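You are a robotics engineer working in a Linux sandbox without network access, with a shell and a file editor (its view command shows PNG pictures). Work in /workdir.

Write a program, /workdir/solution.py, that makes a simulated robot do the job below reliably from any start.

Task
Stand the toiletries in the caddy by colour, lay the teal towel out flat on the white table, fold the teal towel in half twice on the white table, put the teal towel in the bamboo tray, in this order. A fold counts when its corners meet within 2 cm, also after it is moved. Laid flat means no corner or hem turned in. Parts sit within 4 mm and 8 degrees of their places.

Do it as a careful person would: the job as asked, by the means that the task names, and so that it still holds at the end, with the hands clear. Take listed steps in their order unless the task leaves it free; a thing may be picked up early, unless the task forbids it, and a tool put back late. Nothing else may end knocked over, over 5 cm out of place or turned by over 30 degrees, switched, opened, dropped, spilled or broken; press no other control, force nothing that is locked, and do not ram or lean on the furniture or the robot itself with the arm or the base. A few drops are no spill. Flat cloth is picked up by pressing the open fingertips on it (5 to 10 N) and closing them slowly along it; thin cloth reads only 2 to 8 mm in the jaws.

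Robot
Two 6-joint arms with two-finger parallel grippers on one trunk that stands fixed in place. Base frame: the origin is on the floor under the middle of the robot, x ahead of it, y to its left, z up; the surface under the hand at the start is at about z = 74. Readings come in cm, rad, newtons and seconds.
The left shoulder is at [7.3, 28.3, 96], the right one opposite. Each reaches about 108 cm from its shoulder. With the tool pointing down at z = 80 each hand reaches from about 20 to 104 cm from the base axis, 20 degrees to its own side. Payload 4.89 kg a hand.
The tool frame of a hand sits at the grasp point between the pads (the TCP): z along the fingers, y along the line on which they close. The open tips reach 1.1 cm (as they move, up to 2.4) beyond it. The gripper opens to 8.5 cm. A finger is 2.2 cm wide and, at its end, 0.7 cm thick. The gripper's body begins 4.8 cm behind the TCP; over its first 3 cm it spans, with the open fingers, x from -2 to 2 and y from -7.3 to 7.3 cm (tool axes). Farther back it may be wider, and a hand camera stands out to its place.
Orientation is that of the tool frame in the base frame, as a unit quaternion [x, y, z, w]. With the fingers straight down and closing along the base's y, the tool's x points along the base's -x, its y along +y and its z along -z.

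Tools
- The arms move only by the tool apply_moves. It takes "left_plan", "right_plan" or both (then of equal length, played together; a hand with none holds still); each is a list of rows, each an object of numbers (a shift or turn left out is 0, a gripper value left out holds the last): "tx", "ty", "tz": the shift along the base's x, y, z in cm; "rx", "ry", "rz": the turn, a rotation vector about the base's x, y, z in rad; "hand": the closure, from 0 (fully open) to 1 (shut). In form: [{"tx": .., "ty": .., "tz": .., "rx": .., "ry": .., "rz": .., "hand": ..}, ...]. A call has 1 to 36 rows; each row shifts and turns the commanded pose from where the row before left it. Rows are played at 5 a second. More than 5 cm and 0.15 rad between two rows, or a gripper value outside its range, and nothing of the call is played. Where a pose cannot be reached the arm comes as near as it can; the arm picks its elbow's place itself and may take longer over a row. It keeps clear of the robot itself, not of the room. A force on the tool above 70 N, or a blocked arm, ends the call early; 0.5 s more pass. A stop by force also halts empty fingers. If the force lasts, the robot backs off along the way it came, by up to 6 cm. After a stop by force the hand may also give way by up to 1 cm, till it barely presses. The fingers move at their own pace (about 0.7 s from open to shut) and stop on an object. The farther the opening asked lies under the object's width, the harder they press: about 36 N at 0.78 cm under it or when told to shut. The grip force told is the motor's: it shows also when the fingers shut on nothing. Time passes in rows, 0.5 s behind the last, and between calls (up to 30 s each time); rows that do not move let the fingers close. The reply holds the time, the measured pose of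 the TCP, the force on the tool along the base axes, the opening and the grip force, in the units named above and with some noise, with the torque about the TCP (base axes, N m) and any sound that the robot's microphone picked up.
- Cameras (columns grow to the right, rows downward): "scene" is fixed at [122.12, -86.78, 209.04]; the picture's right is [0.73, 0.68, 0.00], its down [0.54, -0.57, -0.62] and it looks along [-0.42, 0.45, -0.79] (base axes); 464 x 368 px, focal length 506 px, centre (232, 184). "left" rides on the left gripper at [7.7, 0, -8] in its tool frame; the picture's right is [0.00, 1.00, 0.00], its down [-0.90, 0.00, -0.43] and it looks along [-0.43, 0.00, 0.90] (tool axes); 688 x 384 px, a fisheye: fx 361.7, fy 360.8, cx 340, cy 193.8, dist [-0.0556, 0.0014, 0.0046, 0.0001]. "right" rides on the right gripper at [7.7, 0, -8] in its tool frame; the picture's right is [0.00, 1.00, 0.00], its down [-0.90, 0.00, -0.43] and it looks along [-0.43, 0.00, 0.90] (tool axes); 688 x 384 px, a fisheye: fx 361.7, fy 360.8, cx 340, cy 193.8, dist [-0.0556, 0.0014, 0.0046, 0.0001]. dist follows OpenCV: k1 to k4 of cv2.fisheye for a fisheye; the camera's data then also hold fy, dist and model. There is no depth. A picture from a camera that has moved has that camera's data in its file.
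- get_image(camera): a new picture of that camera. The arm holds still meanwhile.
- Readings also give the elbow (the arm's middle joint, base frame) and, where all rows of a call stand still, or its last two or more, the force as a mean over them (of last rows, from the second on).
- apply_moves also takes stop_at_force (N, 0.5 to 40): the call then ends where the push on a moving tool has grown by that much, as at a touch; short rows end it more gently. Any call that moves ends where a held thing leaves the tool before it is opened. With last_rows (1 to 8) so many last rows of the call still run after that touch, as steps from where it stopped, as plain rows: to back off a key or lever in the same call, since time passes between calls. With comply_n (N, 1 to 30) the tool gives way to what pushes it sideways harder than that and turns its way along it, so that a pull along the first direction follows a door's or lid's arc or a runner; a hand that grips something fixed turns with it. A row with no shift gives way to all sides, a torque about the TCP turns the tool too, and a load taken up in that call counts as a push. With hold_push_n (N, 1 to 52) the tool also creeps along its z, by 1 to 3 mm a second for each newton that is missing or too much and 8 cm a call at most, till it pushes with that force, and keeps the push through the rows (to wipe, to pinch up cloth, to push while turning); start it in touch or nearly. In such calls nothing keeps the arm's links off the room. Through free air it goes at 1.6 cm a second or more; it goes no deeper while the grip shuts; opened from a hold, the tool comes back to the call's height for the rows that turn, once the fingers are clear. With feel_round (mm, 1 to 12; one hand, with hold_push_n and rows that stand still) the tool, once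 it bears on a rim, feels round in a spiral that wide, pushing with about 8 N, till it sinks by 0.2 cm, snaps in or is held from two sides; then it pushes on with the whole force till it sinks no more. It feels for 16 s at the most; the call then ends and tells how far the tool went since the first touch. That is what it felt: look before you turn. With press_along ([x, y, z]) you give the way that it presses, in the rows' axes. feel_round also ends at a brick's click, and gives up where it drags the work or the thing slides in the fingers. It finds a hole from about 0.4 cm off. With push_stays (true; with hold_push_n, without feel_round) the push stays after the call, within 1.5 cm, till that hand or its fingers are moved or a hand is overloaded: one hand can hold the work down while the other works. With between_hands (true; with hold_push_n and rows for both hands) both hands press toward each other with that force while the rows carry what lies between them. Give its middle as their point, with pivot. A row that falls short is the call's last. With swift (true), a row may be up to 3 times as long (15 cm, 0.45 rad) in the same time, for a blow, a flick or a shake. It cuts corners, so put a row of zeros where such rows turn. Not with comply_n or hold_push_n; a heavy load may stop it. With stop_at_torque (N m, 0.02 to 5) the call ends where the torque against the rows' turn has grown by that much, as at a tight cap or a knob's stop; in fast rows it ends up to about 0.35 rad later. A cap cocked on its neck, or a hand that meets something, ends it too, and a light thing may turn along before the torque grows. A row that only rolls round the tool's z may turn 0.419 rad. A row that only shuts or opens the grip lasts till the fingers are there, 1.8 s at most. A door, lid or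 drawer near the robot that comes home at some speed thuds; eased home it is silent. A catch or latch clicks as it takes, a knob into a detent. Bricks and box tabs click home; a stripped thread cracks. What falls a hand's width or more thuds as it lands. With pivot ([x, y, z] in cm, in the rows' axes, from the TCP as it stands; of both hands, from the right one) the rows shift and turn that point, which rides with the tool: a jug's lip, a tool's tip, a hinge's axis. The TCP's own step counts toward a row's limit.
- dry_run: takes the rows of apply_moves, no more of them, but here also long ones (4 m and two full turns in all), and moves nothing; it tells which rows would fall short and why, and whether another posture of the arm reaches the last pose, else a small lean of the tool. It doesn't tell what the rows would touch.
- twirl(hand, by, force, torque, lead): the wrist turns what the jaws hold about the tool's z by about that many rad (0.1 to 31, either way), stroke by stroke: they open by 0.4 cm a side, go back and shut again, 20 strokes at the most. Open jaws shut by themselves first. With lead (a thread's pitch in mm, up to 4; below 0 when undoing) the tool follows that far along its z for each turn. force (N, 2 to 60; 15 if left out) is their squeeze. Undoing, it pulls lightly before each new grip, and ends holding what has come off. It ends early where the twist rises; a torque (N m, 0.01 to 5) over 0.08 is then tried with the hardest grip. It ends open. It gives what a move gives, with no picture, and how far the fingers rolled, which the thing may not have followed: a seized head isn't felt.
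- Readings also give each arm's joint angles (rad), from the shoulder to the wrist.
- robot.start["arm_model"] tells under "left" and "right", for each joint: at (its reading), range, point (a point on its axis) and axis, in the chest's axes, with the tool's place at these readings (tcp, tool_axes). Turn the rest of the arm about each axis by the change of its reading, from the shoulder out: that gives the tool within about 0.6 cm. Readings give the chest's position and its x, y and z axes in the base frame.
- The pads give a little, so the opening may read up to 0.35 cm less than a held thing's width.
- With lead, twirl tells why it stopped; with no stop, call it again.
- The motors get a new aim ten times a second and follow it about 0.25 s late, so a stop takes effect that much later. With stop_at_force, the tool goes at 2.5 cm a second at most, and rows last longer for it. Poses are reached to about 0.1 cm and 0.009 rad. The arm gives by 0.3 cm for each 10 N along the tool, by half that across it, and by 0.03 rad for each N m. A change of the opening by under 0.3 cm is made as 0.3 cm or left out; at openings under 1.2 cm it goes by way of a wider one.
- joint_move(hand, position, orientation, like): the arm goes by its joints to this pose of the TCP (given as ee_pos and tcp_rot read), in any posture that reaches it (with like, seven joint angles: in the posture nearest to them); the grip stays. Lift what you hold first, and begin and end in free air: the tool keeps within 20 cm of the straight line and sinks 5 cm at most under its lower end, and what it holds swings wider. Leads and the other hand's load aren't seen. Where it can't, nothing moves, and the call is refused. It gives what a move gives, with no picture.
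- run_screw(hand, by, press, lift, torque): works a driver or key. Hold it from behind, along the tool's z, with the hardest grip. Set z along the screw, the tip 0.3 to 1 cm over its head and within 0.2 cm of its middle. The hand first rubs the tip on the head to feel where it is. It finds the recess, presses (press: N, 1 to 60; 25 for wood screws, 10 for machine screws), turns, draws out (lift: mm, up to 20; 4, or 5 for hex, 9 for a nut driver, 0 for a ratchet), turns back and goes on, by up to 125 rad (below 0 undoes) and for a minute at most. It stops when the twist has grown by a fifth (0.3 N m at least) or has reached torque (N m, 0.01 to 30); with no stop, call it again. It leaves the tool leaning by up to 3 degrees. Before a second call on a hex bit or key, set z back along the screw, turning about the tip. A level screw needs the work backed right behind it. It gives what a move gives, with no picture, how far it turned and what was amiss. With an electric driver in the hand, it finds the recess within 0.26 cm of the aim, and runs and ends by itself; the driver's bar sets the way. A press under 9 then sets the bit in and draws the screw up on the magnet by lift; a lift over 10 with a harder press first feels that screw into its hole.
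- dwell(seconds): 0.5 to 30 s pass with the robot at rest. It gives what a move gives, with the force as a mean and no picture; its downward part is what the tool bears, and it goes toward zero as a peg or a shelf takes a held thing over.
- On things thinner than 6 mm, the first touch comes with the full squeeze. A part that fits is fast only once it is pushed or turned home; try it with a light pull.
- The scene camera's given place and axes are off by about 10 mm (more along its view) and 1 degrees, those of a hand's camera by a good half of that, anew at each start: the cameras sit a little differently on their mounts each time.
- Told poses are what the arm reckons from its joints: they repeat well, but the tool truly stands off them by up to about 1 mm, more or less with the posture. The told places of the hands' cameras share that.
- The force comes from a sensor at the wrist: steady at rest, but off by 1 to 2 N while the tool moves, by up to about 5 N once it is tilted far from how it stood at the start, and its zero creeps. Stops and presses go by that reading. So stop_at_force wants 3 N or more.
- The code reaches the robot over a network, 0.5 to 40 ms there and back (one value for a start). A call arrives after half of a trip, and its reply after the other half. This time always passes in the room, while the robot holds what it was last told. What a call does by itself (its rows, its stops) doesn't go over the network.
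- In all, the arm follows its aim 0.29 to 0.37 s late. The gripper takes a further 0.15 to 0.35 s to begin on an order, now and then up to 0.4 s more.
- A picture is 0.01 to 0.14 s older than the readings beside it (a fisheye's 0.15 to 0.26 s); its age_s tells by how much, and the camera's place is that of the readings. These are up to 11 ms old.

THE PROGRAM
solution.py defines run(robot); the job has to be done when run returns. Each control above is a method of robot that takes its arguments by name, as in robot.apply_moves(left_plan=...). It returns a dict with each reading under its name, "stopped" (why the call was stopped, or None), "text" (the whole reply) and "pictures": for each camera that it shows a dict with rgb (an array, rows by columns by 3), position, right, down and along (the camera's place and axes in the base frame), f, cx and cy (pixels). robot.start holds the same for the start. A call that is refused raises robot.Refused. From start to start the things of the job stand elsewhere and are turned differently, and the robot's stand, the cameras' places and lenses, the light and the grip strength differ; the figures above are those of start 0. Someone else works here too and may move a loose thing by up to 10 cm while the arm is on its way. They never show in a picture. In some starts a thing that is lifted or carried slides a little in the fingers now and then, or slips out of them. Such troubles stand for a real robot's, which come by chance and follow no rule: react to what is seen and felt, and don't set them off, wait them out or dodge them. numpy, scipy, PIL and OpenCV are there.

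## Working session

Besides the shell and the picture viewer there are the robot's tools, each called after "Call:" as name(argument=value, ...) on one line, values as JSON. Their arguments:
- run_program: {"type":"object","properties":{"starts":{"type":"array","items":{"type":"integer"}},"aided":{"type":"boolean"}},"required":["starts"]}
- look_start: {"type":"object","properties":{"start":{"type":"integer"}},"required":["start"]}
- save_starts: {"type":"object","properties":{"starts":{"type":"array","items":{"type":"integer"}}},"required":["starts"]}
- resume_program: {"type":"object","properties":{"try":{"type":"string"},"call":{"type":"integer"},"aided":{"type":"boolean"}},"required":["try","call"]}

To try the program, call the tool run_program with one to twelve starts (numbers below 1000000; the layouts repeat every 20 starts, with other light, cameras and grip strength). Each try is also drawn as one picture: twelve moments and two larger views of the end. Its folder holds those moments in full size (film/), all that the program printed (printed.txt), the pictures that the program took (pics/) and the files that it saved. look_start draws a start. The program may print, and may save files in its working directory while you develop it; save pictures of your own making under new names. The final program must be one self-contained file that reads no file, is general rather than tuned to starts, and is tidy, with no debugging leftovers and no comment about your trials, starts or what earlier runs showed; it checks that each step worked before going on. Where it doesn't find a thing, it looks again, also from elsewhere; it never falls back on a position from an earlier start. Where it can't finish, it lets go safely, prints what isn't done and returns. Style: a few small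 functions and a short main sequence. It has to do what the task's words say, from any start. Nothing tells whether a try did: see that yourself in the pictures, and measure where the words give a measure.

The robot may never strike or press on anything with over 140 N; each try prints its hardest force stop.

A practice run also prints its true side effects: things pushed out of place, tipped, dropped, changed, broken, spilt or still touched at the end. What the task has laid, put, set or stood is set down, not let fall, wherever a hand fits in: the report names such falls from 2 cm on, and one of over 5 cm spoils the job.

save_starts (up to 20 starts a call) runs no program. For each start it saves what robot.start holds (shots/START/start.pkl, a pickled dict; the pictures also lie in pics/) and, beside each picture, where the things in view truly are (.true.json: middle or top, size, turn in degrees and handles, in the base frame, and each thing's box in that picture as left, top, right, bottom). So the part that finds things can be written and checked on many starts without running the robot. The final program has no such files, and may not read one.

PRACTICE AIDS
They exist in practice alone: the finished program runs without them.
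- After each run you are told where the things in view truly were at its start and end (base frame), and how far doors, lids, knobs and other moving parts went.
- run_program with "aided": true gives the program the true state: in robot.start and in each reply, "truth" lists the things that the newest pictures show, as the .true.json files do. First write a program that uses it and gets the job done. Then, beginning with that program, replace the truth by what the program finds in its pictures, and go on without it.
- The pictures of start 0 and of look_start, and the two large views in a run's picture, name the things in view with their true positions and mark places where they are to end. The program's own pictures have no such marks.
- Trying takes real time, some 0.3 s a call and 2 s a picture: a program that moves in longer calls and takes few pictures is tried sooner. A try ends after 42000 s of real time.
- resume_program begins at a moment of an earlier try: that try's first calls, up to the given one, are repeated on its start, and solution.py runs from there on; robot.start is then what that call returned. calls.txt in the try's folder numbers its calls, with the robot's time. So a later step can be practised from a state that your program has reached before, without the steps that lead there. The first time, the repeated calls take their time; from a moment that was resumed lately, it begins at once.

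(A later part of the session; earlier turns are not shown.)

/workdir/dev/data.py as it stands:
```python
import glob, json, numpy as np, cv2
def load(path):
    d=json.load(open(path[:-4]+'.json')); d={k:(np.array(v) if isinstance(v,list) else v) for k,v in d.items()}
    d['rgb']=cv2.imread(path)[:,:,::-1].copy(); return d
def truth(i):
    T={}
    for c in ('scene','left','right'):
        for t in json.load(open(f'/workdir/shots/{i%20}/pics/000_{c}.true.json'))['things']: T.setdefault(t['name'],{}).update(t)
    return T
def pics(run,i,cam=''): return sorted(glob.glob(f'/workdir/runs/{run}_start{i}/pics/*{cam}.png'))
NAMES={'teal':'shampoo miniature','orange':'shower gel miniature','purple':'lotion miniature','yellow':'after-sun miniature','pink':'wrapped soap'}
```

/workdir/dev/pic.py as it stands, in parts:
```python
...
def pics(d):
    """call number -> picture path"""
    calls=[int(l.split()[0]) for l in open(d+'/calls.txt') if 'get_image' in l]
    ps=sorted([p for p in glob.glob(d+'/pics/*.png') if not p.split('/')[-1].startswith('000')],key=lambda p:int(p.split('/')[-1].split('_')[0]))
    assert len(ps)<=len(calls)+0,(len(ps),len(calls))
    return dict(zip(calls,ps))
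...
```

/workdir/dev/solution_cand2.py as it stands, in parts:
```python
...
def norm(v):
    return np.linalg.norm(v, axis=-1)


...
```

```bash
cd /workdir && cat > dev/m062.py <<'E'
import numpy as np
C={133:[[55.0, -39.7, 74.8], [54.9, -39.7, 75.9], [56.0, -40.7, 75.9], [55.0, -39.9, 76.7]],
135:[[55.4, -43.9, 75.3], [55.4, -43.8, 74.8], [55.6, -43.6, 76.6], [56.4, -43.0, 75.7]],
137:[[55.0, -42.9, 75.9], [54.7, -42.8, 76.5], [54.0, -43.6, 74.8], [54.0, -43.6, 75.4]],
143:[[50.7, -48.1, 75.8], [50.0, -48.1, 76.8], [48.9, -48.4, 74.8], [49.2, -48.6, 75.4]],
144:[[58.1, -54.4, 74.8], [58.7, -54.2, 75.3], [60.1, -53.9, 75.7], [59.1, -54.1, 76.5]],
145:[[53.9, -29.4, 74.8], [53.9, -29.6, 75.4], [54.6, -28.8, 75.9], [53.6, -28.4, 76.5]],
146:[[56.6, -40.9, 76.0], [55.6, -41.1, 76.8], [56.2, -41.5, 74.8], [56.4, -41.5, 75.4]],
147:[[49.3, -34.8, 74.8], [49.1, -34.8, 75.4], [49.9, -34.2, 76.0], [49.1, -34.0, 76.9]],
148:[[56.2, -31.1, 76.0], [55.1, -31.3, 76.6], [56.0, -30.7, 74.8], [55.8, -31.1, 75.5]],
149:[[55.0, -53.0, 75.6], [55.0, -52.8, 76.2], [53.0, -53.5, 74.8], [53.6, -53.3, 75.3]],
150:[[48.8, -29.6, 74.8], [49.4, -29.6, 75.3], [49.8, -29.1, 75.9], [48.9, -28.8, 77.0]],
151:[[60.0, -47.5, 76.6], [60.9, -47.2, 75.6], [60.4, -48.0, 75.2], [59.4, -48.1, 74.8]]}
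for s,c in C.items():
    c=np.array(c); d=c[:,None]-c; print(s,np.linalg.norm(d[...,:2],axis=-1).max().round(2),np.linalg.norm(d,axis=-1).max().round(2))
E
python dev/m062.py; python dev/cyc.py 062 133 135 137 143 144 145 146 147 148 149 150 151; cat src/e_items.py | sed -n 76,400p
```

```text
133 1.49 1.91
135 1.35 1.82
137 1.22 2.0
143 1.82 2.3
144 2.06 2.25
145 1.24 1.99
146 1.02 2.13
147 1.0 2.26
148 1.12 2.1
149 2.12 2.54
150 1.12 2.34
151 1.75 1.99
133 242f 372f 378f 405f 440T 639f 645f 671f 706T 884f 890f 1111f 1117f 1142f 1177T
135 542f 548f 572f 923f 929f 955f 990T
137 331f 337f 362f 398T 637f 643f 669f 704T
143 458f 464f 489f 677f 683f 709f 987f 993f 1019f 1053T 1292f 1298f 1323f 1358T
144 576f 582f 607f 642T
145 478f 485f 510f 545T
146 357f 364f 389f 424T
147 338f 344f 370f 406T
148 355f 361f 388f 423T 709f 716f 740f 879f 885f 911f 1050f 1056f 1080f 1115T 1235f 1241f 1265f 1300T
149 373f 380f 406f 712f 718f 743f 778T 965f 971f 996f 1031T
150 619f 625f 650f 870f 876f 900f 1141f 1147f 1172f 1207T 1371f 1680f 1686f 1711f 1745T
151 369f 375f 401f 436T

def track_caddy(arms, view):
    """Correct the caddy's place by this view, or look for it anew. Returns whether it was where expected."""
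    room = arms.room
    frame, _, (count,) = fit_caddy([view], room.caddy, reaches=(6, 3, 2))
    log("   caddy", count, caddy_error(frame))  #D
    if count >= 40:
        set_caddy(room, frame)
        return True
    for yaw in (0, 1.2, -1.2):
        view = arms.inspect(LEFT, on_caddy(room.caddy, [0, 0]), 40, yaw, 0.2, floor=CRUISE_Z + 3)
        frame = find_caddy(room, [view])
        if frame is not None:
            frame, _, (count,) = fit_caddy([view], frame)
            if count >= 50:
                there = norm(frame - room.caddy) < 0.5
                set_caddy(room, frame)
                return there
    raise Trouble("the caddy is not to be seen")


def confirm(arms, views, item, yaw):
    """Look at what the views take for this item from other sides. Returns it once two views agree, or else None."""
    for turn in (-1.5, 1.5, -0.7):
        views.append(arms.inspect(LEFT, item.middle(), 22, yaw + turn, -0.1))
        again = find_item(arms.room, views[-1], item.name)[0]
        for guess in (again, item) if again else (item,):
            both, score = fit_item(views[-2:], guess, (6, 4, 2))
            log("   both", round(score, 2), both.stands(), item_error(both))  #D
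            if score > 0.39 and both.stands():
                return both
            if score > 0.39 and again and not (item.stands() or again.stands()):
                return right_way_round(views[-2:] + [arms.inspect(LEFT, both.middle(), 24)], both)
        item = again or item
    return None


def locate(arms, name):
    """Find a toiletry on the table: where it was last seen, else anywhere."""
    room = arms.room
    spots = [[x, y] for y in (0.8, 0.55, 0.25) for x in (0.25, 0.7)] * TABLE_SIZE + room.low
    stands = [(lifted(spot, TABLE_Z), 42, 0) for spot in spots]
    if name in room.items:
        stands = [(room.items[name].middle(), distance, yaw) for distance, yaw in ((23, 0.7), (38, -0.5))] + stands
    for point, distance, yaw in stands:
        view = arms.inspect(LEFT, point, distance, yaw, -0.1)
        if (item := find_item(room, view, name)[0]) and (item := confirm(arms, [view], item, yaw)):
            remember(room, name, item)
            return item
    raise Trouble(f"the {name} toiletry is not to be seen")


# ---------------------------------------------------------------- standing the toiletries in the caddy

def way_down(arms, item, poses, widths):
    """For each pose that grips this item, the clearance on the way down to it with these openings."""
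    but = (item.name, "caddy") if item.seated else (item.name,)
    return np.array([min(arms.room.clearance(LEFT, [raised(pose, up) for up in (0, 3, 7, 13)], width, but).min(), 1.6)
                     for pose, width in zip(poses, np.broadcast_to(widths, len(poses)))])


def upright_grips(item, pitch):
    """Poses that grip a standing item at this pitch, and the width that each holds."""
    step = np.pi / 2 if item.name == SOAP else np.pi / 12
    yaws = np.arange(-np.pi, np.pi, step) + heading(item.axes[:, 0]) % step * (item.name == SOAP)
    across = np.abs(np.sin(yaws - heading(item.axes[:, 0]))) > 0.7
    return posed(item.foot[:2], item.foot[2] + GRIP_HEIGHT, yaws, pitch), np.where(across, item.size[0], item.size[1])


def plan_grip(arms, item, pitches=(0, 0.2, 0.4, -0.2, 0.6, -0.4)):
    """The best way to take a standing item and put it in its place: clearance, both poses and the width held."""
    best, goal = None, seat(arms.room, item.name)
    for pitch in pitches:
        (takes, widths), (puts, put_widths) = upright_grips(item, pitch), upright_grips(goal, pitch)
        take_gaps, put_gaps = way_down(arms, item, takes, widths + 2.2), way_down(arms, goal, puts, put_widths + 1.0)
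        gaps = np.minimum.outer(take_gaps, put_gaps) - 9 * np.not_equal.outer(widths, put_widths)
        turns = np.abs(np.subtract.outer(takes[:, 3], puts[:, 3])) + np.abs(takes[:, 3:4]) + np.abs(puts[:, 3])
        scores = gaps + 0.2 * np.add.outer(take_gaps, put_gaps) - 0.8 * abs(pitch) - 0.04 * turns - 0.1 * put_widths
        i, j = np.unravel_index(scores.argmax(), scores.shape)
        if best is None or scores[i, j] > best[0]:
            best = scores[i, j], gaps[i, j], takes[i], puts[j], widths[i]
    return best[1:]


def holds(arms, width):
    return abs(arms.width(LEFT) - width + 0.1) < 0.45


def let_go(arms, width):
    """Open a little, so that the item can right itself between the fingers, and rise."""
    arms.grip([LEFT], [width + 0.3] * 3 + [width + 1.0])
    arms.move({LEFT: [at_height(arms.pose[LEFT], max(CRUISE_Z, arms.pose[LEFT][2]))]}, step=2.0)


def take(arms, item, pose, width):
    """Grip the item, if a last look finds it still in its place. Returns whether it is held."""
    opening = min(width + 2.2, OPEN)
    arms.travel({LEFT: raised(pose, 9)}, width=opening)
    seen, score = fit_item([arms.look(LEFT)], item, (8, 4, 2))
    log("   over", round(score, 2), item_error(seen))  #D
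    if score < 0.12 or norm(seen.middle() - item.middle()) > 0.7:
        return False
    if not arms.move({LEFT: [pose]}, step=1.5, stop_at_force=5):
        arms.grip([LEFT], np.linspace(width + 1.4, width - 0.8, 6))
        log("   grip", arms.width(LEFT), width)  #D
        if holds(arms, width):
            return True
    let_go(arms, opening - 1.0)
    return False


def low_way(room, item, poses, width):
    """The way through these poses, raised where the held item or the hand would not pass."""
    way, posts = sampled([poses], 1.5)[0], np.vstack(list(room.posts.values()))
    reach = norm(item.size[:2]) / 2 if item.stands() else item.size[2] - 2
    under = norm(way[:, None, :2] - posts[:, :2]) < posts[:, 2] + reach + 0.7
    ground = np.where(under, np.maximum(posts[:, 3], CADDY_TOP) + SKIM, TABLE_Z).max(1)
    way[:, 2] = np.maximum(way[:, 2], ground + SKIM + GRIP_HEIGHT)
    tight = way[:, 2] < CRUISE_Z
    while tight.any():
        tight[tight] = room.clearance(LEFT, way[tight], width) < 0.7
        way[tight, 2] += 1.5
        tight &= way[:, 2] < CRUISE_Z
    return at_height(way, ndimage.maximum_filter1d(way[:, 2], 3))


def carry(arms, item, goal, width):
    """Take the held item to just over this pose: low, if it is known where all else stands."""
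    room, here = arms.room, arms.pose[LEFT]
    room.posts.pop(item.name, None)
    floor = here[2] if len(room.items) == len(SIZES) else CRUISE_Z
    steps = posed(np.r_[[[0, 0]], 8 * unit(room.caddy[2] + np.arange(4) * np.pi / 2)])
    ways = [low_way(room, item, at_height([here, here + out, goal + back, goal], floor), width)
            for out, back in itertools.product(steps, repeat=2)]
    for way in sorted(ways, key=lambda way: (way[:, 2] - TABLE_Z - GRIP_HEIGHT).sum())[:5]:
        if arms.clearance({LEFT: way}, width) > 0.3 and arms.reaches({LEFT: way}):
            arms.move({LEFT: way}, step=1.6, persist=False)
            break
    else:
        log("   high")  #D
        arms.travel({LEFT: at_height(goal, CRUISE_Z)}, step=2.2)
    log("   carried", (way[:, 2] - TABLE_Z - GRIP_HEIGHT).round().astype(int), arms.width(LEFT), arms.pose[LEFT])  #D
    if arms.reply["stopped"] or not holds(arms, width):
        raise Trouble(f"the {item.name} toiletry has slipped")


def set_down(arms, item, pose, width):
    """Set the held item on the table by this pose, or else where the hand is, feeling for the table."""
    if holds(arms, width):
        with contextlib.suppress(Trouble):
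            carry(arms, item, pose, width)
    if holds(arms, width):
        arms.move({LEFT: [at_height(arms.pose[LEFT], min(pose[2], arms.pose[LEFT][2]) - 1)]}, step=0.2, stop_at_force=4)


def leave(arms, name, width):
    """Let the item go and see where it has come to rest: in its place, or elsewhere."""
    room, below = arms.room, lifted(arms.pose[LEFT][:2], TABLE_Z)
    remember(room, name, Item(name, below, np.eye(3)))
    let_go(arms, width)
    if not (in_box(below, room.caddy, np.add(CADDY_SIZE, 3)) and seen_seated(arms, name)):
        locate(arms, name)


def rim_contact(arms):
    """Press the held item lightly on what stops it, and tell from the torque where on its foot that is."""
    loads = []
    for by in (-0.13, 0.55):
        arms.move({LEFT: [raised(arms.pose[LEFT], by)]})
        arms.reply = arms.robot.dwell(seconds=0.5)
        loads.append(np.r_[arms.force(LEFT), arms.reply["left_ft_torque"]])
    force, torque = np.split(loads[0] - loads[1], 2)
    foot = TIP * tool_axes(arms.pose[LEFT])[:, 2] - GRIP_HEIGHT * UP
    log("      load", force, torque)  #D
    return np.cross(UP, 100 * torque - np.cross(foot, force))[:2] / max(force[2], 1) * (force[2] > 1)


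def ease_in(arms, name, pose, width):
    """Lower the item into its hole; where it meets the rim, lift it and shift away from there."""
    rim, shift, last = pose[2] + CADDY_TOP - CADDY_FLOOR, np.zeros(2), np.zeros(2)
    for _ in range(10):
        aim = pose + posed(turned(shift, arms.room.caddy[2]), -0.5)
        arms.move({LEFT: [at_height(aim, arms.pose[LEFT][2])]})
        arms.move({LEFT: [aim]}, step=0.15, stop_at_force=4)
        log("   down", round(arms.pose[LEFT][2] - rim, 2), truth_offset(name))  #D
        if not holds(arms, width) or arms.pose[LEFT][2] > rim + 0.8:
            break
        if arms.pose[LEFT][2] < rim - 1.0:
            return arms.grip([LEFT], [width - 0.8] * 3, hold_push_n=4, press_along=[0, 0, -1])
        contact = turned(rim_contact(arms), -arms.room.caddy[2]) / SIZES[name][:2]
        away = -contact / (norm(contact) + 1e-6)
        log("      away", away, contact)  #D
        shift, last = 0.7 * shift + away * (0.17 if away @ last > 0.7 else 0.1), away
    arms.move({LEFT: [raised(arms.pose[LEFT], 2 * SKIM * holds(arms, width))]}, step=1.5)
    raise Trouble(f"the {name} toiletry has slid in the fingers or does not find its hole")


def square_up(arms, soap, width):
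    """Close once on the two faces of the soap that are not this far apart: that sets it true to the hand."""
    poses, widths = map(np.concatenate, zip(*(upright_grips(soap, pitch) for pitch in (0, 0.3, -0.3))))
    gaps = way_down(arms, soap, poses, widths + 2.2) - 9 * (widths == width)
    k = np.argmax(gaps - np.abs(poses[:, 3:5]) @ [0.04, 0.8])
    if gaps[k] > 0.3 and take(arms, soap, poses[k], widths[k]):
        let_go(arms, widths[k])


def line_up(arms, item, put, width):
    """Bring the held item to just over its hole and look at the caddy from there. Returns the pose that seats it."""
    room, yaw = arms.room, put[3] - arms.room.caddy[2]
    carry(arms, item, put, width)
    for above in (2 * SKIM, 5.0, 9.0):
        arms.move({LEFT: [at_height(put, CADDY_TOP + GRIP_HEIGHT + above)]}, step=1.0, stop_at_force=5)
        view = arms.look(LEFT)
        log("   look", above, fit_caddy([view], room.caddy, reaches=(6, 3, 2))[2])  #D
        if fit_caddy([view], room.caddy, reaches=(6, 3, 2))[2][0] >= 40:
            break
    if not (holds(arms, width) and track_caddy(arms, view)):
        raise Trouble("the toiletry has slipped or the caddy has moved")
    return np.r_[seat(room, item.name).at([0, 0, GRIP_HEIGHT]), put[3] + wrap(room.caddy[2] + yaw - put[3]), put[4:]]


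def stow(arms, item):
    """Take a standing item to its place in the caddy, or else put it back."""
    gap, pose, put, width = plan_grip(arms, item)
    log(item.name, item_error(item), "gap", round(gap, 2), pose, put, width)  #D
    if gap < SQUEEZE:
        raise Trouble(f"there is no room to take the {item.name} toiletry")
    if item.name == SOAP:
        square_up(arms, item, width)
    if take(arms, item, pose, width):
        try:
            ease_in(arms, item.name, line_up(arms, item, put, width), width)
        except Trouble:
            set_down(arms, item, pose, width)
        leave(arms, item.name, width)


def plan_righting(arms, item, width, lean, sense):
    """Clearance and poses to take a lying item by a grip that leans toward its top and to set it on a free spot.

    From a good lean it is swung upright; else it is laid there so that it can be taken that way next.
    """
    room, point, upright = arms.room, item.at([0, 0, GRIP_HEIGHT - 0.8]), lean > 0.3
    pose = posed(point[:2], max(TABLE_Z + 0.5 + 0.8 * abs(lean), point[2] - 0.6),
                 heading(sense * item.axes[:, 2]), sense * lean)
    spots = grid([35, -10], [80, 40], 5).reshape(-1, 2)
    z, pitch = (TABLE_Z + GRIP_HEIGHT - 0.8, sense * (lean - np.pi / 2)) if upright else pose[[2, 4]]
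    puts = posed(spots[np.argsort(-room.free_gap(spots))[:16], None], z, np.arange(-3, 3.1, 0.5), pitch).reshape(-1, 6)
    then = raised(puts, 7) if upright else posed(puts[:, :2], z + 0.7, puts[:, 3], sense * 0.8)
    gaps = np.min([room.clearance(LEFT, poses, width + 1, [item.name]) for poses in (puts, raised(puts, 14), then)], 0)
    k = np.argmax(np.minimum(gaps, 3) + 0.3 * np.minimum(room.free_gap(puts[:, :2]), 10)
                  - 0.05 * norm(puts[:, :2] - [55, 15]) - 0.1 * abs(puts[:, 3] - pose[3]))
    return min(way_down(arms, item, [pose], width + 2.2)[0], gaps[k]), upright, pose, puts[k]


def draw_clear(arms, item):
    """With the shut fingertips on it, draw a lying item a little way from what it lies against."""
    room, middle, ways = arms.room, item.middle(), unit(np.arange(24) * np.pi / 12)
    room.posts.pop(item.name)
    away = ways[np.argmax(room.free_gap(middle[:2] + 2 * ways))]
    poses = np.array([posed(middle[:2] - 0.5 * away, middle[2] + 1, wrap(heading(away) + turn)) for turn in (0, np.pi)])
    gaps = way_down(arms, item, poses, 0)
    pose = poses[np.argmax(gaps - 0.1 * np.abs(poses[:, 3]))]
    log("   clear", gaps, pose)  #D
    remember(room, item.name, item)
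    if gaps.max() < SQUEEZE:
        raise Trouble(f"there is no room to take the {item.name} toiletry")
    arms.travel({LEFT: raised(pose, 6)}, width=0)
    arms.move({LEFT: [raised(pose, -0.5)]}, step=0.2, stop_at_force=3)
    slide = posed(np.outer(np.clip(np.arange(-1, 3.5, 0.25), 0, 2.6), away))
    arms.play({LEFT: arms.pose[LEFT] + slide}, hold_push_n=4, press_along=[0, 0, -1])
    let_go(arms, 0)


def stand_up(arms, item):
    """Set a lying item on its foot, or at least move it to where that can be done."""
    width = item.size[1 if abs(item.axes[2, 0]) > 0.7 else 0]
    plans = [plan_righting(arms, item, width, lean, sense) for lean in (0.8, 0.6, 0.4, 0, -0.3, -0.6) for sense in (1, -1)]
    gap, upright, pose, put = max(plans, key=lambda plan: min(plan[0], 1.2) + 0.8 * plan[1])
    log(item.name, "lies", item_error(item), "gap", round(gap, 2), pose, put)  #D
    if gap < -0.2:
        draw_clear(arms, item)
    elif take(arms, item, pose, width):
        set_down(arms, item, put, width)
        leave(arms, item.name, width)


def seen_seated(arms, name):
    """Whether the item's colour and top show in its place in the caddy, from either side. If so, that is noted."""
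    for turn in (np.pi / 2, -np.pi / 2, np.pi / 2):
        view = arms.inspect(LEFT, seat(arms.room, name).middle(), 24, wrap(arms.room.caddy[2] + turn), 0.0)
        if track_caddy(arms, view):
            item = seat(arms.room, name)
            facing = item.size[0] / 2 * unit(heading(view.position - item.foot))
            body = item.foot + np.linspace([[0, 0, 0.6], [*facing, 3.2]], [[0, 0, 3], [*facing, 0.68 * item.size[2]]], 9)
            seen, score = fit_item([view], item, (4, 2))
            log("   seated", evidence([view], name, body).T.ravel().round(1), seen.foot - item.foot, round(whiteness(view, item), 2), round(score, 2), truth_offset(name))  #D
            top_fits = score > 0.2 if name == SOAP else whiteness(view, item) > 0.1
            if top_fits and (evidence([view], name, body) > 0.3).sum() >= 4 and norm(seen.foot - item.foot) < 0.6:
                remember(arms.room, name, item)
                return True
    return False


def stand_toiletries(arms):
    """Put each toiletry in its place, those that are easy to get at first, and try again where it fails."""
    room, tries = arms.room, dict.fromkeys(SIZES, 0)

    def ease(name):
        item = room.items.get(name)
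        return (min(plan_grip(arms, item)[0], 1.0) if item and item.stands() else 0) - 0.3 * tries[name]

    while left := [name for name in SIZES if name not in room.items or not room.items[name].seated]:
        name = max(left, key=ease)
        tries[name] += 1
        if tries[name] > 12:
            raise Trouble(f"the {name} toiletry would not go into the caddy")
        try:
            item = locate(arms, name)
            if not (in_box(item.foot, room.caddy, CADDY_SIZE) and seen_seated(arms, name)):
                (stow if item.stands() else stand_up)(arms, item)
        except Trouble as trouble:
            log("TROUBLE", trouble)  #D
            tries[name] += 3
            seen_seated(arms, name)
```

View /workdir/runs/062_start144/film.png

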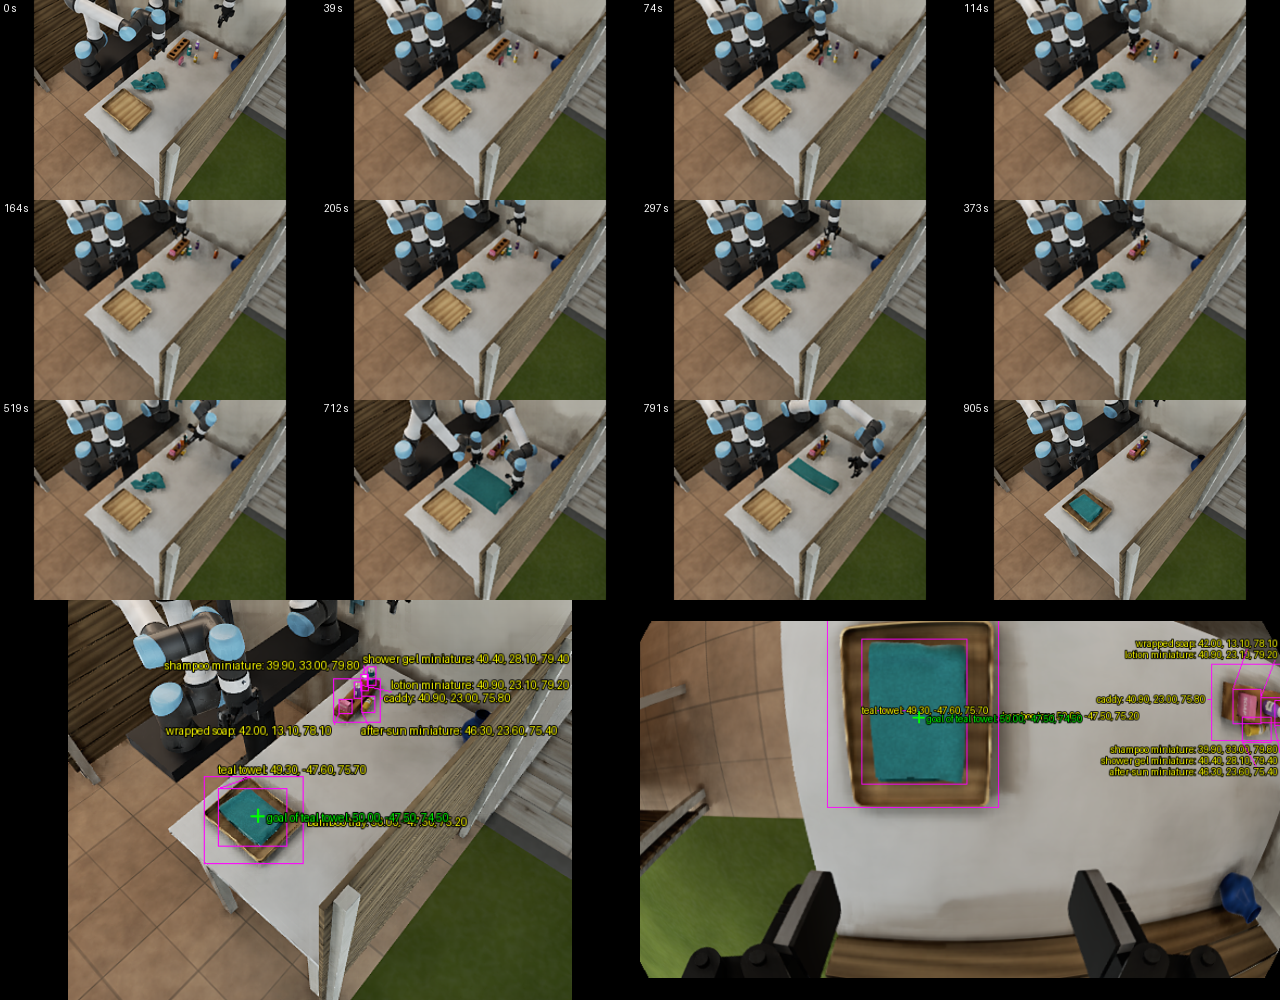

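```bash
cd /workdir && cat > dev/zs13.py <<'E'
import json,glob,numpy as np
np.set_printoptions(precision=2,suppress=True,linewidth=200)
def sp(R,n=2): R=np.array(R)[...,:n]; return np.linalg.norm(R[:,None]-R,axis=-1).max()
rows=[]
for d in sorted(glob.glob('runs/056_*')):
    c=None
    for l in open(d+'/rec.jsonl'):
        r=json.loads(l)
        if r['tag']=='1before': c={}
        if c is None: continue
        c[r['tag']]=r
        if r['tag']=='3check':
            R2,R3=np.array(c['2done']['R']),np.array(c['3done']['R'])
            if sp(R2)>5: continue
            u2=np.array([np.cos(c['2check']['u']),np.sin(c['2check']['u'])]); p2=np.array(c['2check']['pts'])@u2
            out=[r['par']['d3'],r['par']['aside'],sp(R2),c['2check']['seen'],R2[:,0].max(),p2[8:].max()-p2[:4].min(),sp(R3),r['seen'],R3[:,0].max(),R3[3,0],*(R3-R2)[1:,0]]
            for k,pts in (('2done',np.array(c['2check']['pts'])[8:]),('3done',np.array(r['pts']))):
                b=np.array(c[k]['box']); i=np.linalg.norm(b-pts[0],axis=1).argmin(); j=max((i-1,i-3),key=lambda j:np.linalg.norm(b[j]-b[i])); u=(b[i]-b[j]); L=np.linalg.norm(u); u/=L
                out+=[L,L-((pts@u).max()-pts[0]@u)]
            rows.append(out)
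A=np.array(rows); np.save('dev/A13.npy',A)
print('2check: seen-true', (A[:,3]-A[:,2]).mean(),(A[:,3]-A[:,2]).std(),' overshoot seen-true',(A[:,5]-A[:,4]).mean(),(A[:,5]-A[:,4]).std())
m=A[:,0]==3; print('drag shifts',A[m,10:13].mean(0),A[m,10:13].std(0),'all',A[:,10:13].mean(0),A[:,10:13].std(0))
for name,cols in (('ov2',[5]),('L3',[15]),('L3,Lt',[15,16]),('ov2,L3',[5,15]),('ov2,L3-L2',[5,13,15]),('all',[5,13,14,15,16])):
    Z=np.c_[np.ones(len(A)),A[:,cols]]; b=np.linalg.lstsq(Z,A[:,8],rcond=None)[0]; print(name,b,(A[:,8]-Z@b).std().round(2),'of',A[:,8].std().round(2))
print(A[np.argsort(-A[:,8])][:16][:,[0,1,2,3,4,5,6,7,8,9,13,15]]); print(np.percentile(A[:,15],[10,50,75,90]))
E
python dev/zs13.py; cat dev/cyc.py
```

```text
2check: seen-true 0.4274770312722411 1.4647143766012611  overshoot seen-true 0.25131608548889023 0.4804501769662457
drag shifts [ 0.07 -0.26 -0.74] [0.21 0.29 0.47] all [-0.23 -0.74 -1.15] [0.39 0.54 0.51]
ov2 [0.02 0.45] 0.58 of 0.63
L3 [-18.63   0.92] 0.44 of 0.63
L3,Lt [-24.77   0.78   0.46] 0.37 of 0.63
ov2,L3 [-17.62   0.3    0.85] 0.41 of 0.63
ov2,L3-L2 [-25.58   0.15   0.5    0.73] 0.39 of 0.63
all [-26.92   0.1    0.39  -0.06   0.66   0.33] 0.34 of 0.63
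[[ 4.2   1.2   3.18  2.52  2.59  1.97  2.87  1.91  2.45  1.22 21.9  21.71]
 [ 3.    1.2   3.13 13.9   2.91  2.2   2.69  1.21  2.39  1.87 21.49 21.5 ]
 [ 3.    1.2   2.1   2.78  2.    2.58  2.    2.21  1.92  0.03 21.61 21.61]
 [ 4.2   1.2   2.19  2.42  2.11  2.3   1.74  0.25  1.7   1.41 21.6  21.2 ]
 [ 3.    1.2   1.77  1.26  1.77  1.25  1.5   1.32  1.5   0.3  21.81 21.59]
 [ 4.2   0.8   1.78  1.64  1.61  1.62  1.66  1.42  1.48  0.46 21.77 21.41]
 [ 3.    1.2   1.7   1.95  1.52  1.91  1.43  1.53  1.4  -0.01 21.29 21.71]
 [ 3.6   1.2   1.11  1.16  1.1   0.45  1.99  2.05  1.21 -0.7  21.21 21.43]
 [ 3.    0.8   1.14  1.15  1.11  0.82  1.22  1.09  1.2   0.5  21.51 21.04]
 [ 3.    0.8   1.23  1.59  1.2   1.44  1.62  2.02  1.2   0.06 21.38 21.45]
 [ 3.    0.8   1.24  0.89  1.2   0.87  1.21  0.73  1.2   0.6  21.43 21.2 ]
 [ 3.6   0.8   1.5   1.86  1.31  1.68  1.27  1.26  1.19  0.08 21.8  21.03]
 [ 3.6   0.8   1.91  1.83  1.9   1.81  1.51  1.57  1.1  -0.4  21.6  21.39]
 [ 3.    0.8   1.46  1.68  1.2   1.32  1.25  1.27  1.09  0.08 21.4  20.84]
 [ 4.2   0.8   1.6   1.78  1.6   1.78  1.3   1.75  1.01 -0.29 21.6  21.03]
 [ 3.6   1.2   1.75  2.    1.39  1.73  2.23  1.6   0.9  -0.59 21.46 21.53]]
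[20.23 20.89 21.41 21.53]
import sys; sys.path.insert(0,'/workdir/dev')
import json,glob,numpy as np,cv2
from data import truth
def closeups(s):
    T=truth(s%20); tb=[t for n,t in T.items() if 'table' in n][0]; c=np.array(tb.get('centre',tb.get('top'))[:2]); tray=c-[15,37.5]
    fs=sorted(glob.glob(f'/workdir/runs/{sys.argv[1]}_start{s}/pics/*.json'),key=lambda f:int(f.split('/')[-1].split('_')[0])); out=[]
    for f in fs:
        j=json.load(open(f)); p=np.array(j['position']); a=np.array(j['along'])
        if a[2]<-0.88 and 95<p[2]<104:
            im=cv2.imread(f[:-4]+'png'); h=cv2.cvtColor(im,cv2.COLOR_BGR2HSV); teal=((abs(h[...,0].astype(int)-90)<12)&(h[...,1]>70))
            if 0.06<teal.mean() and 0.1<teal[100:210,285:395].mean()<0.45 and p[2]>97.5: out.append((f,'T' if abs(p[1]-tray[1])<14 else 'f',im))
    return out
for s in map(int,sys.argv[2:]):
    o=closeups(s); print(s,' '.join(f.split('/')[-1].split('_')[0]+k for f,k,_ in o))
ims=[cv2.putText(cv2.resize(im[60:260,240:440].copy(),(200,200)),f.split('/')[-1].split('_')[0]+k,(2,14),0,0.5,(0,0,255),1) for f,k,im in o][:48]
while len(ims)%8: ims.append(0*ims[0])
cv2.imwrite('/workdir/dev/m.png',np.vstack([np.hstack(ims[i:i+8]) for i in range(0,len(ims),8)]))
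```

```bash
cd /workdir && python - <<'E'
import sys; sys.path.insert(0,'dev')
from pic import *
d='runs/062_start144'; P=pics(d); T={int(l.split()[0]):l.split()[1] for l in open(d+'/calls.txt')}
ks=[k for k in P if 110<float(T[k])<560]
print(len(ks)); ims=[]
for k in ks:
    im=cv2.resize(cv2.imread(P[k]),(229,128),interpolation=cv2.INTER_AREA); cv2.putText(im,f'{k} {T[k]}',(20,14),0,.45,(0,0,255),1); ims.append(im)
while len(ims)%8: ims.append(ims[0]*0)
cv2.imwrite('dev/m.png',np.vstack([np.hstack(ims[i:i+8]) for i in range(0,len(ims),8)]))
E
```

```text
69
```

View /workdir/dev/m.png

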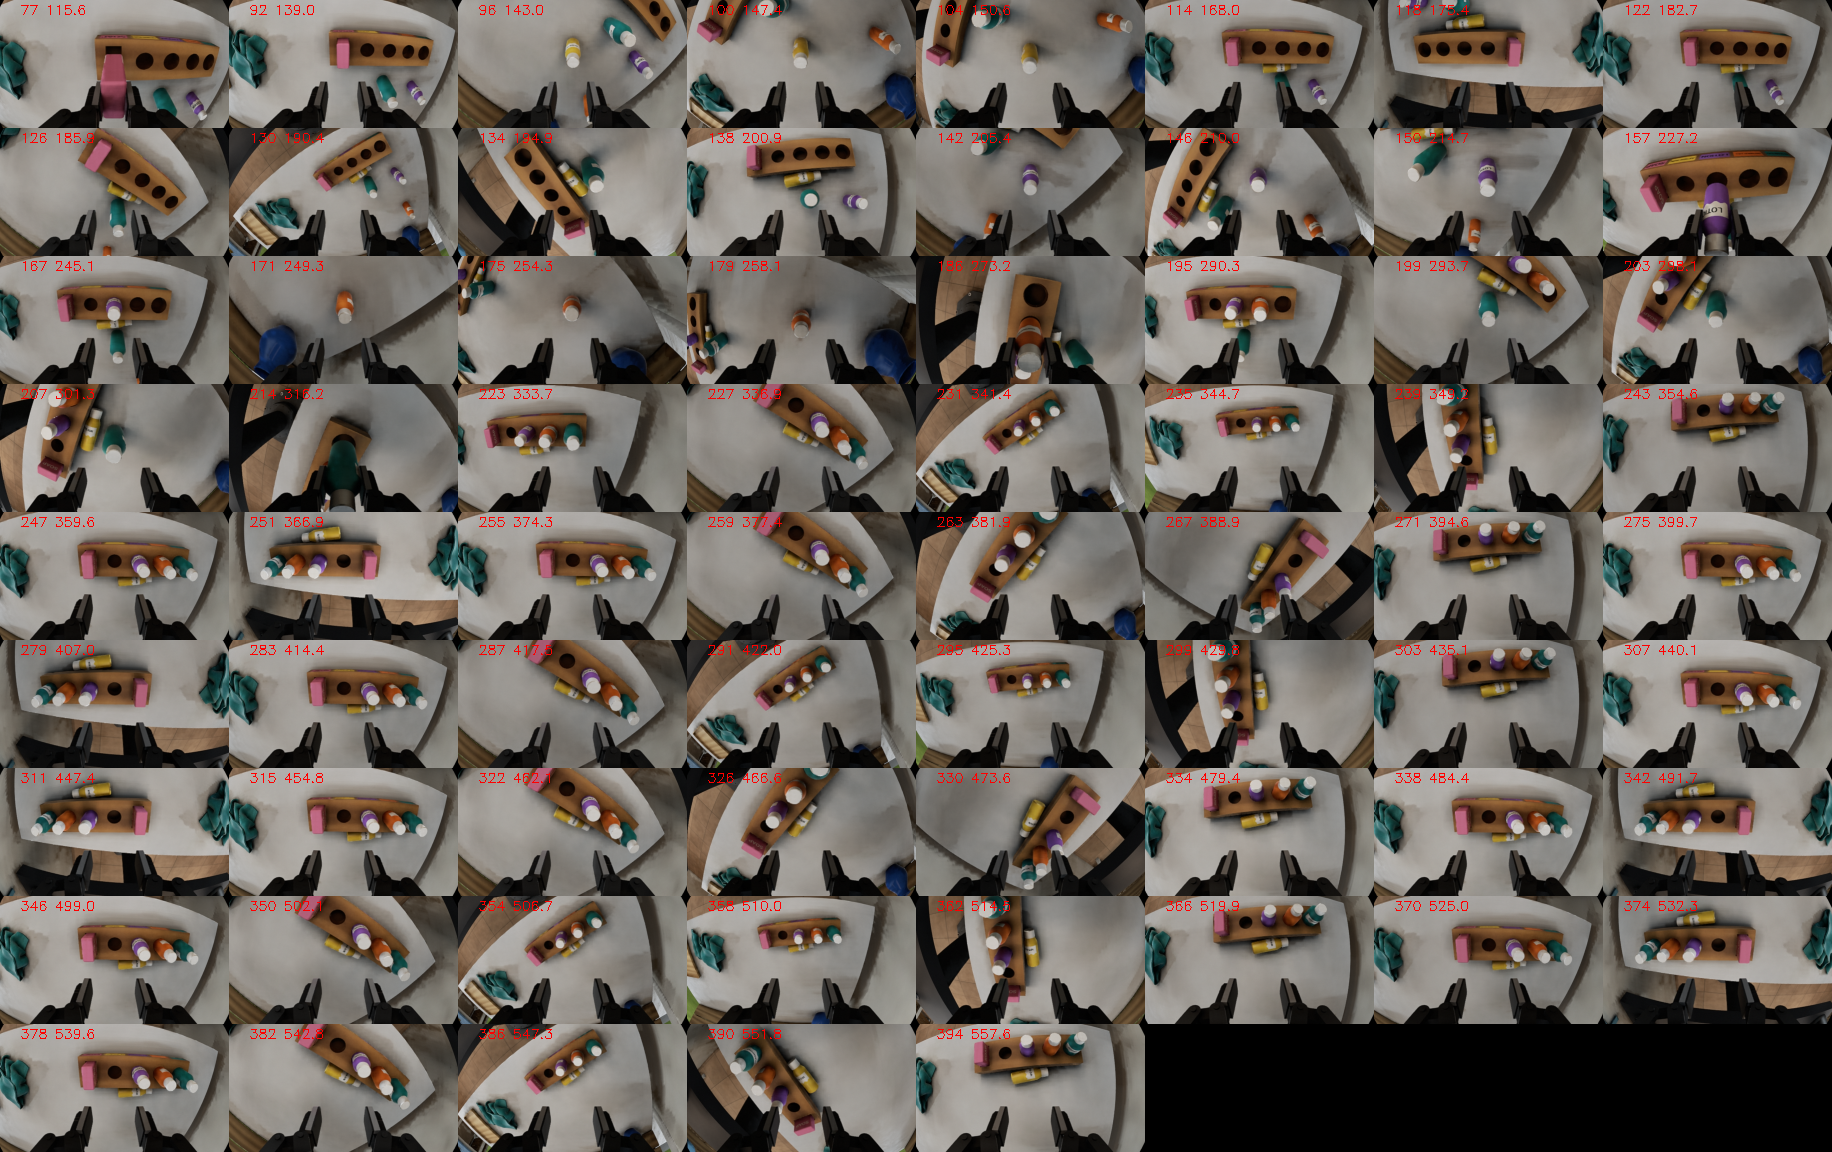

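```bash
cd /workdir && ls && ls src dev | head -150 && wc -l src/*.py solution.py
```

```text
__pycache__
dev
pics
runs
shots
solution.py
src
start0
dev:
A13.npy
an5.py
an6.py
an7.py
an8.py
an9.py
base0.py
bc.sh
br.sh
build.sh
c56.pkl
caddies.py
cal.pkl
cam.py
core_tmp.py
cv.py
cyc.py
data.py
dbg.py
final.sh
fold8.py
fold9.py
h_fold_hang.py
head.py
kin.py
lib.py
lint.py
m.png
m051.py
m062.py
m1.png
main_c1.py
main_c2.py
main_drop.py
main_items.py
main_p1.py
main_p2.py
main_p3.py
main_r1.py
main_r2.py
main_r3.py
main_r4.py
main_r5.py
main_r6.py
main_r7.py
main_room.py
main_x1.py
main_x2.py
main_x3.py
main_x4.py
main_x5.py
main_x6.py
main_x7.py
main_x8.py
main_x9.py
mkres.py
mkres2.py
mkres3.py
mont.py
near.py
nodebug.py
o1.txt
o2.txt
pic.py
pv.py
q.py
res.py
res4.py
rollfeas.py
rooms0.pkl
rooms1.pkl
sc0.png
sc1.png
sc2.png
sc3.png
solution_cand2.py
solution_final1.py
src_011
src_013
src_015
src_031
src_033
src_039
src_042
src_043
src_049
src_056
surveys.pkl
t_10.py
t_11.py
t_12.py
t_13.py
t_14.py
t_15.py
t_16.py
t_17.py
t_18.py
t_19.py
t_20.py
t_21.py
t_22.py
t_23.py
t_24.py
t_25.py
t_26.py
t_27.py
t_28.py
t_29.py
t_30.py
t_31.py
t_32.py
t_33.py
t_34.py
t_35.py
t_36.py
t_40.py
t_41.py
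t_42.py
t_43.py
t_44.py
t_45.py
t_5.py
t_6.py
t_7.py
t_8.py
t_9.py
t_c.py
t_c2.py
t_cal.py
t_collect.py
t_d.py
t_e.py
t_e2.py
t_f.py
t_i.py
t_l.py
t_m.py
t_o.py
t_p.py
t_r.py
t_s.py
t_w.py
tc.py
tc2.py
tops.py
track.py
vw.py
x0.py
zs.py
   207 src/a_core.py
   173 src/b_move.py
   201 src/c_view.py
   193 src/d_find.py
   400 src/e_items.py
   122 src/f_towel.py
   256 src/g_cloth.py
   123 src/h_fold.py
   149 src/i_main.py
  1781 solution.py
  3605 total
```

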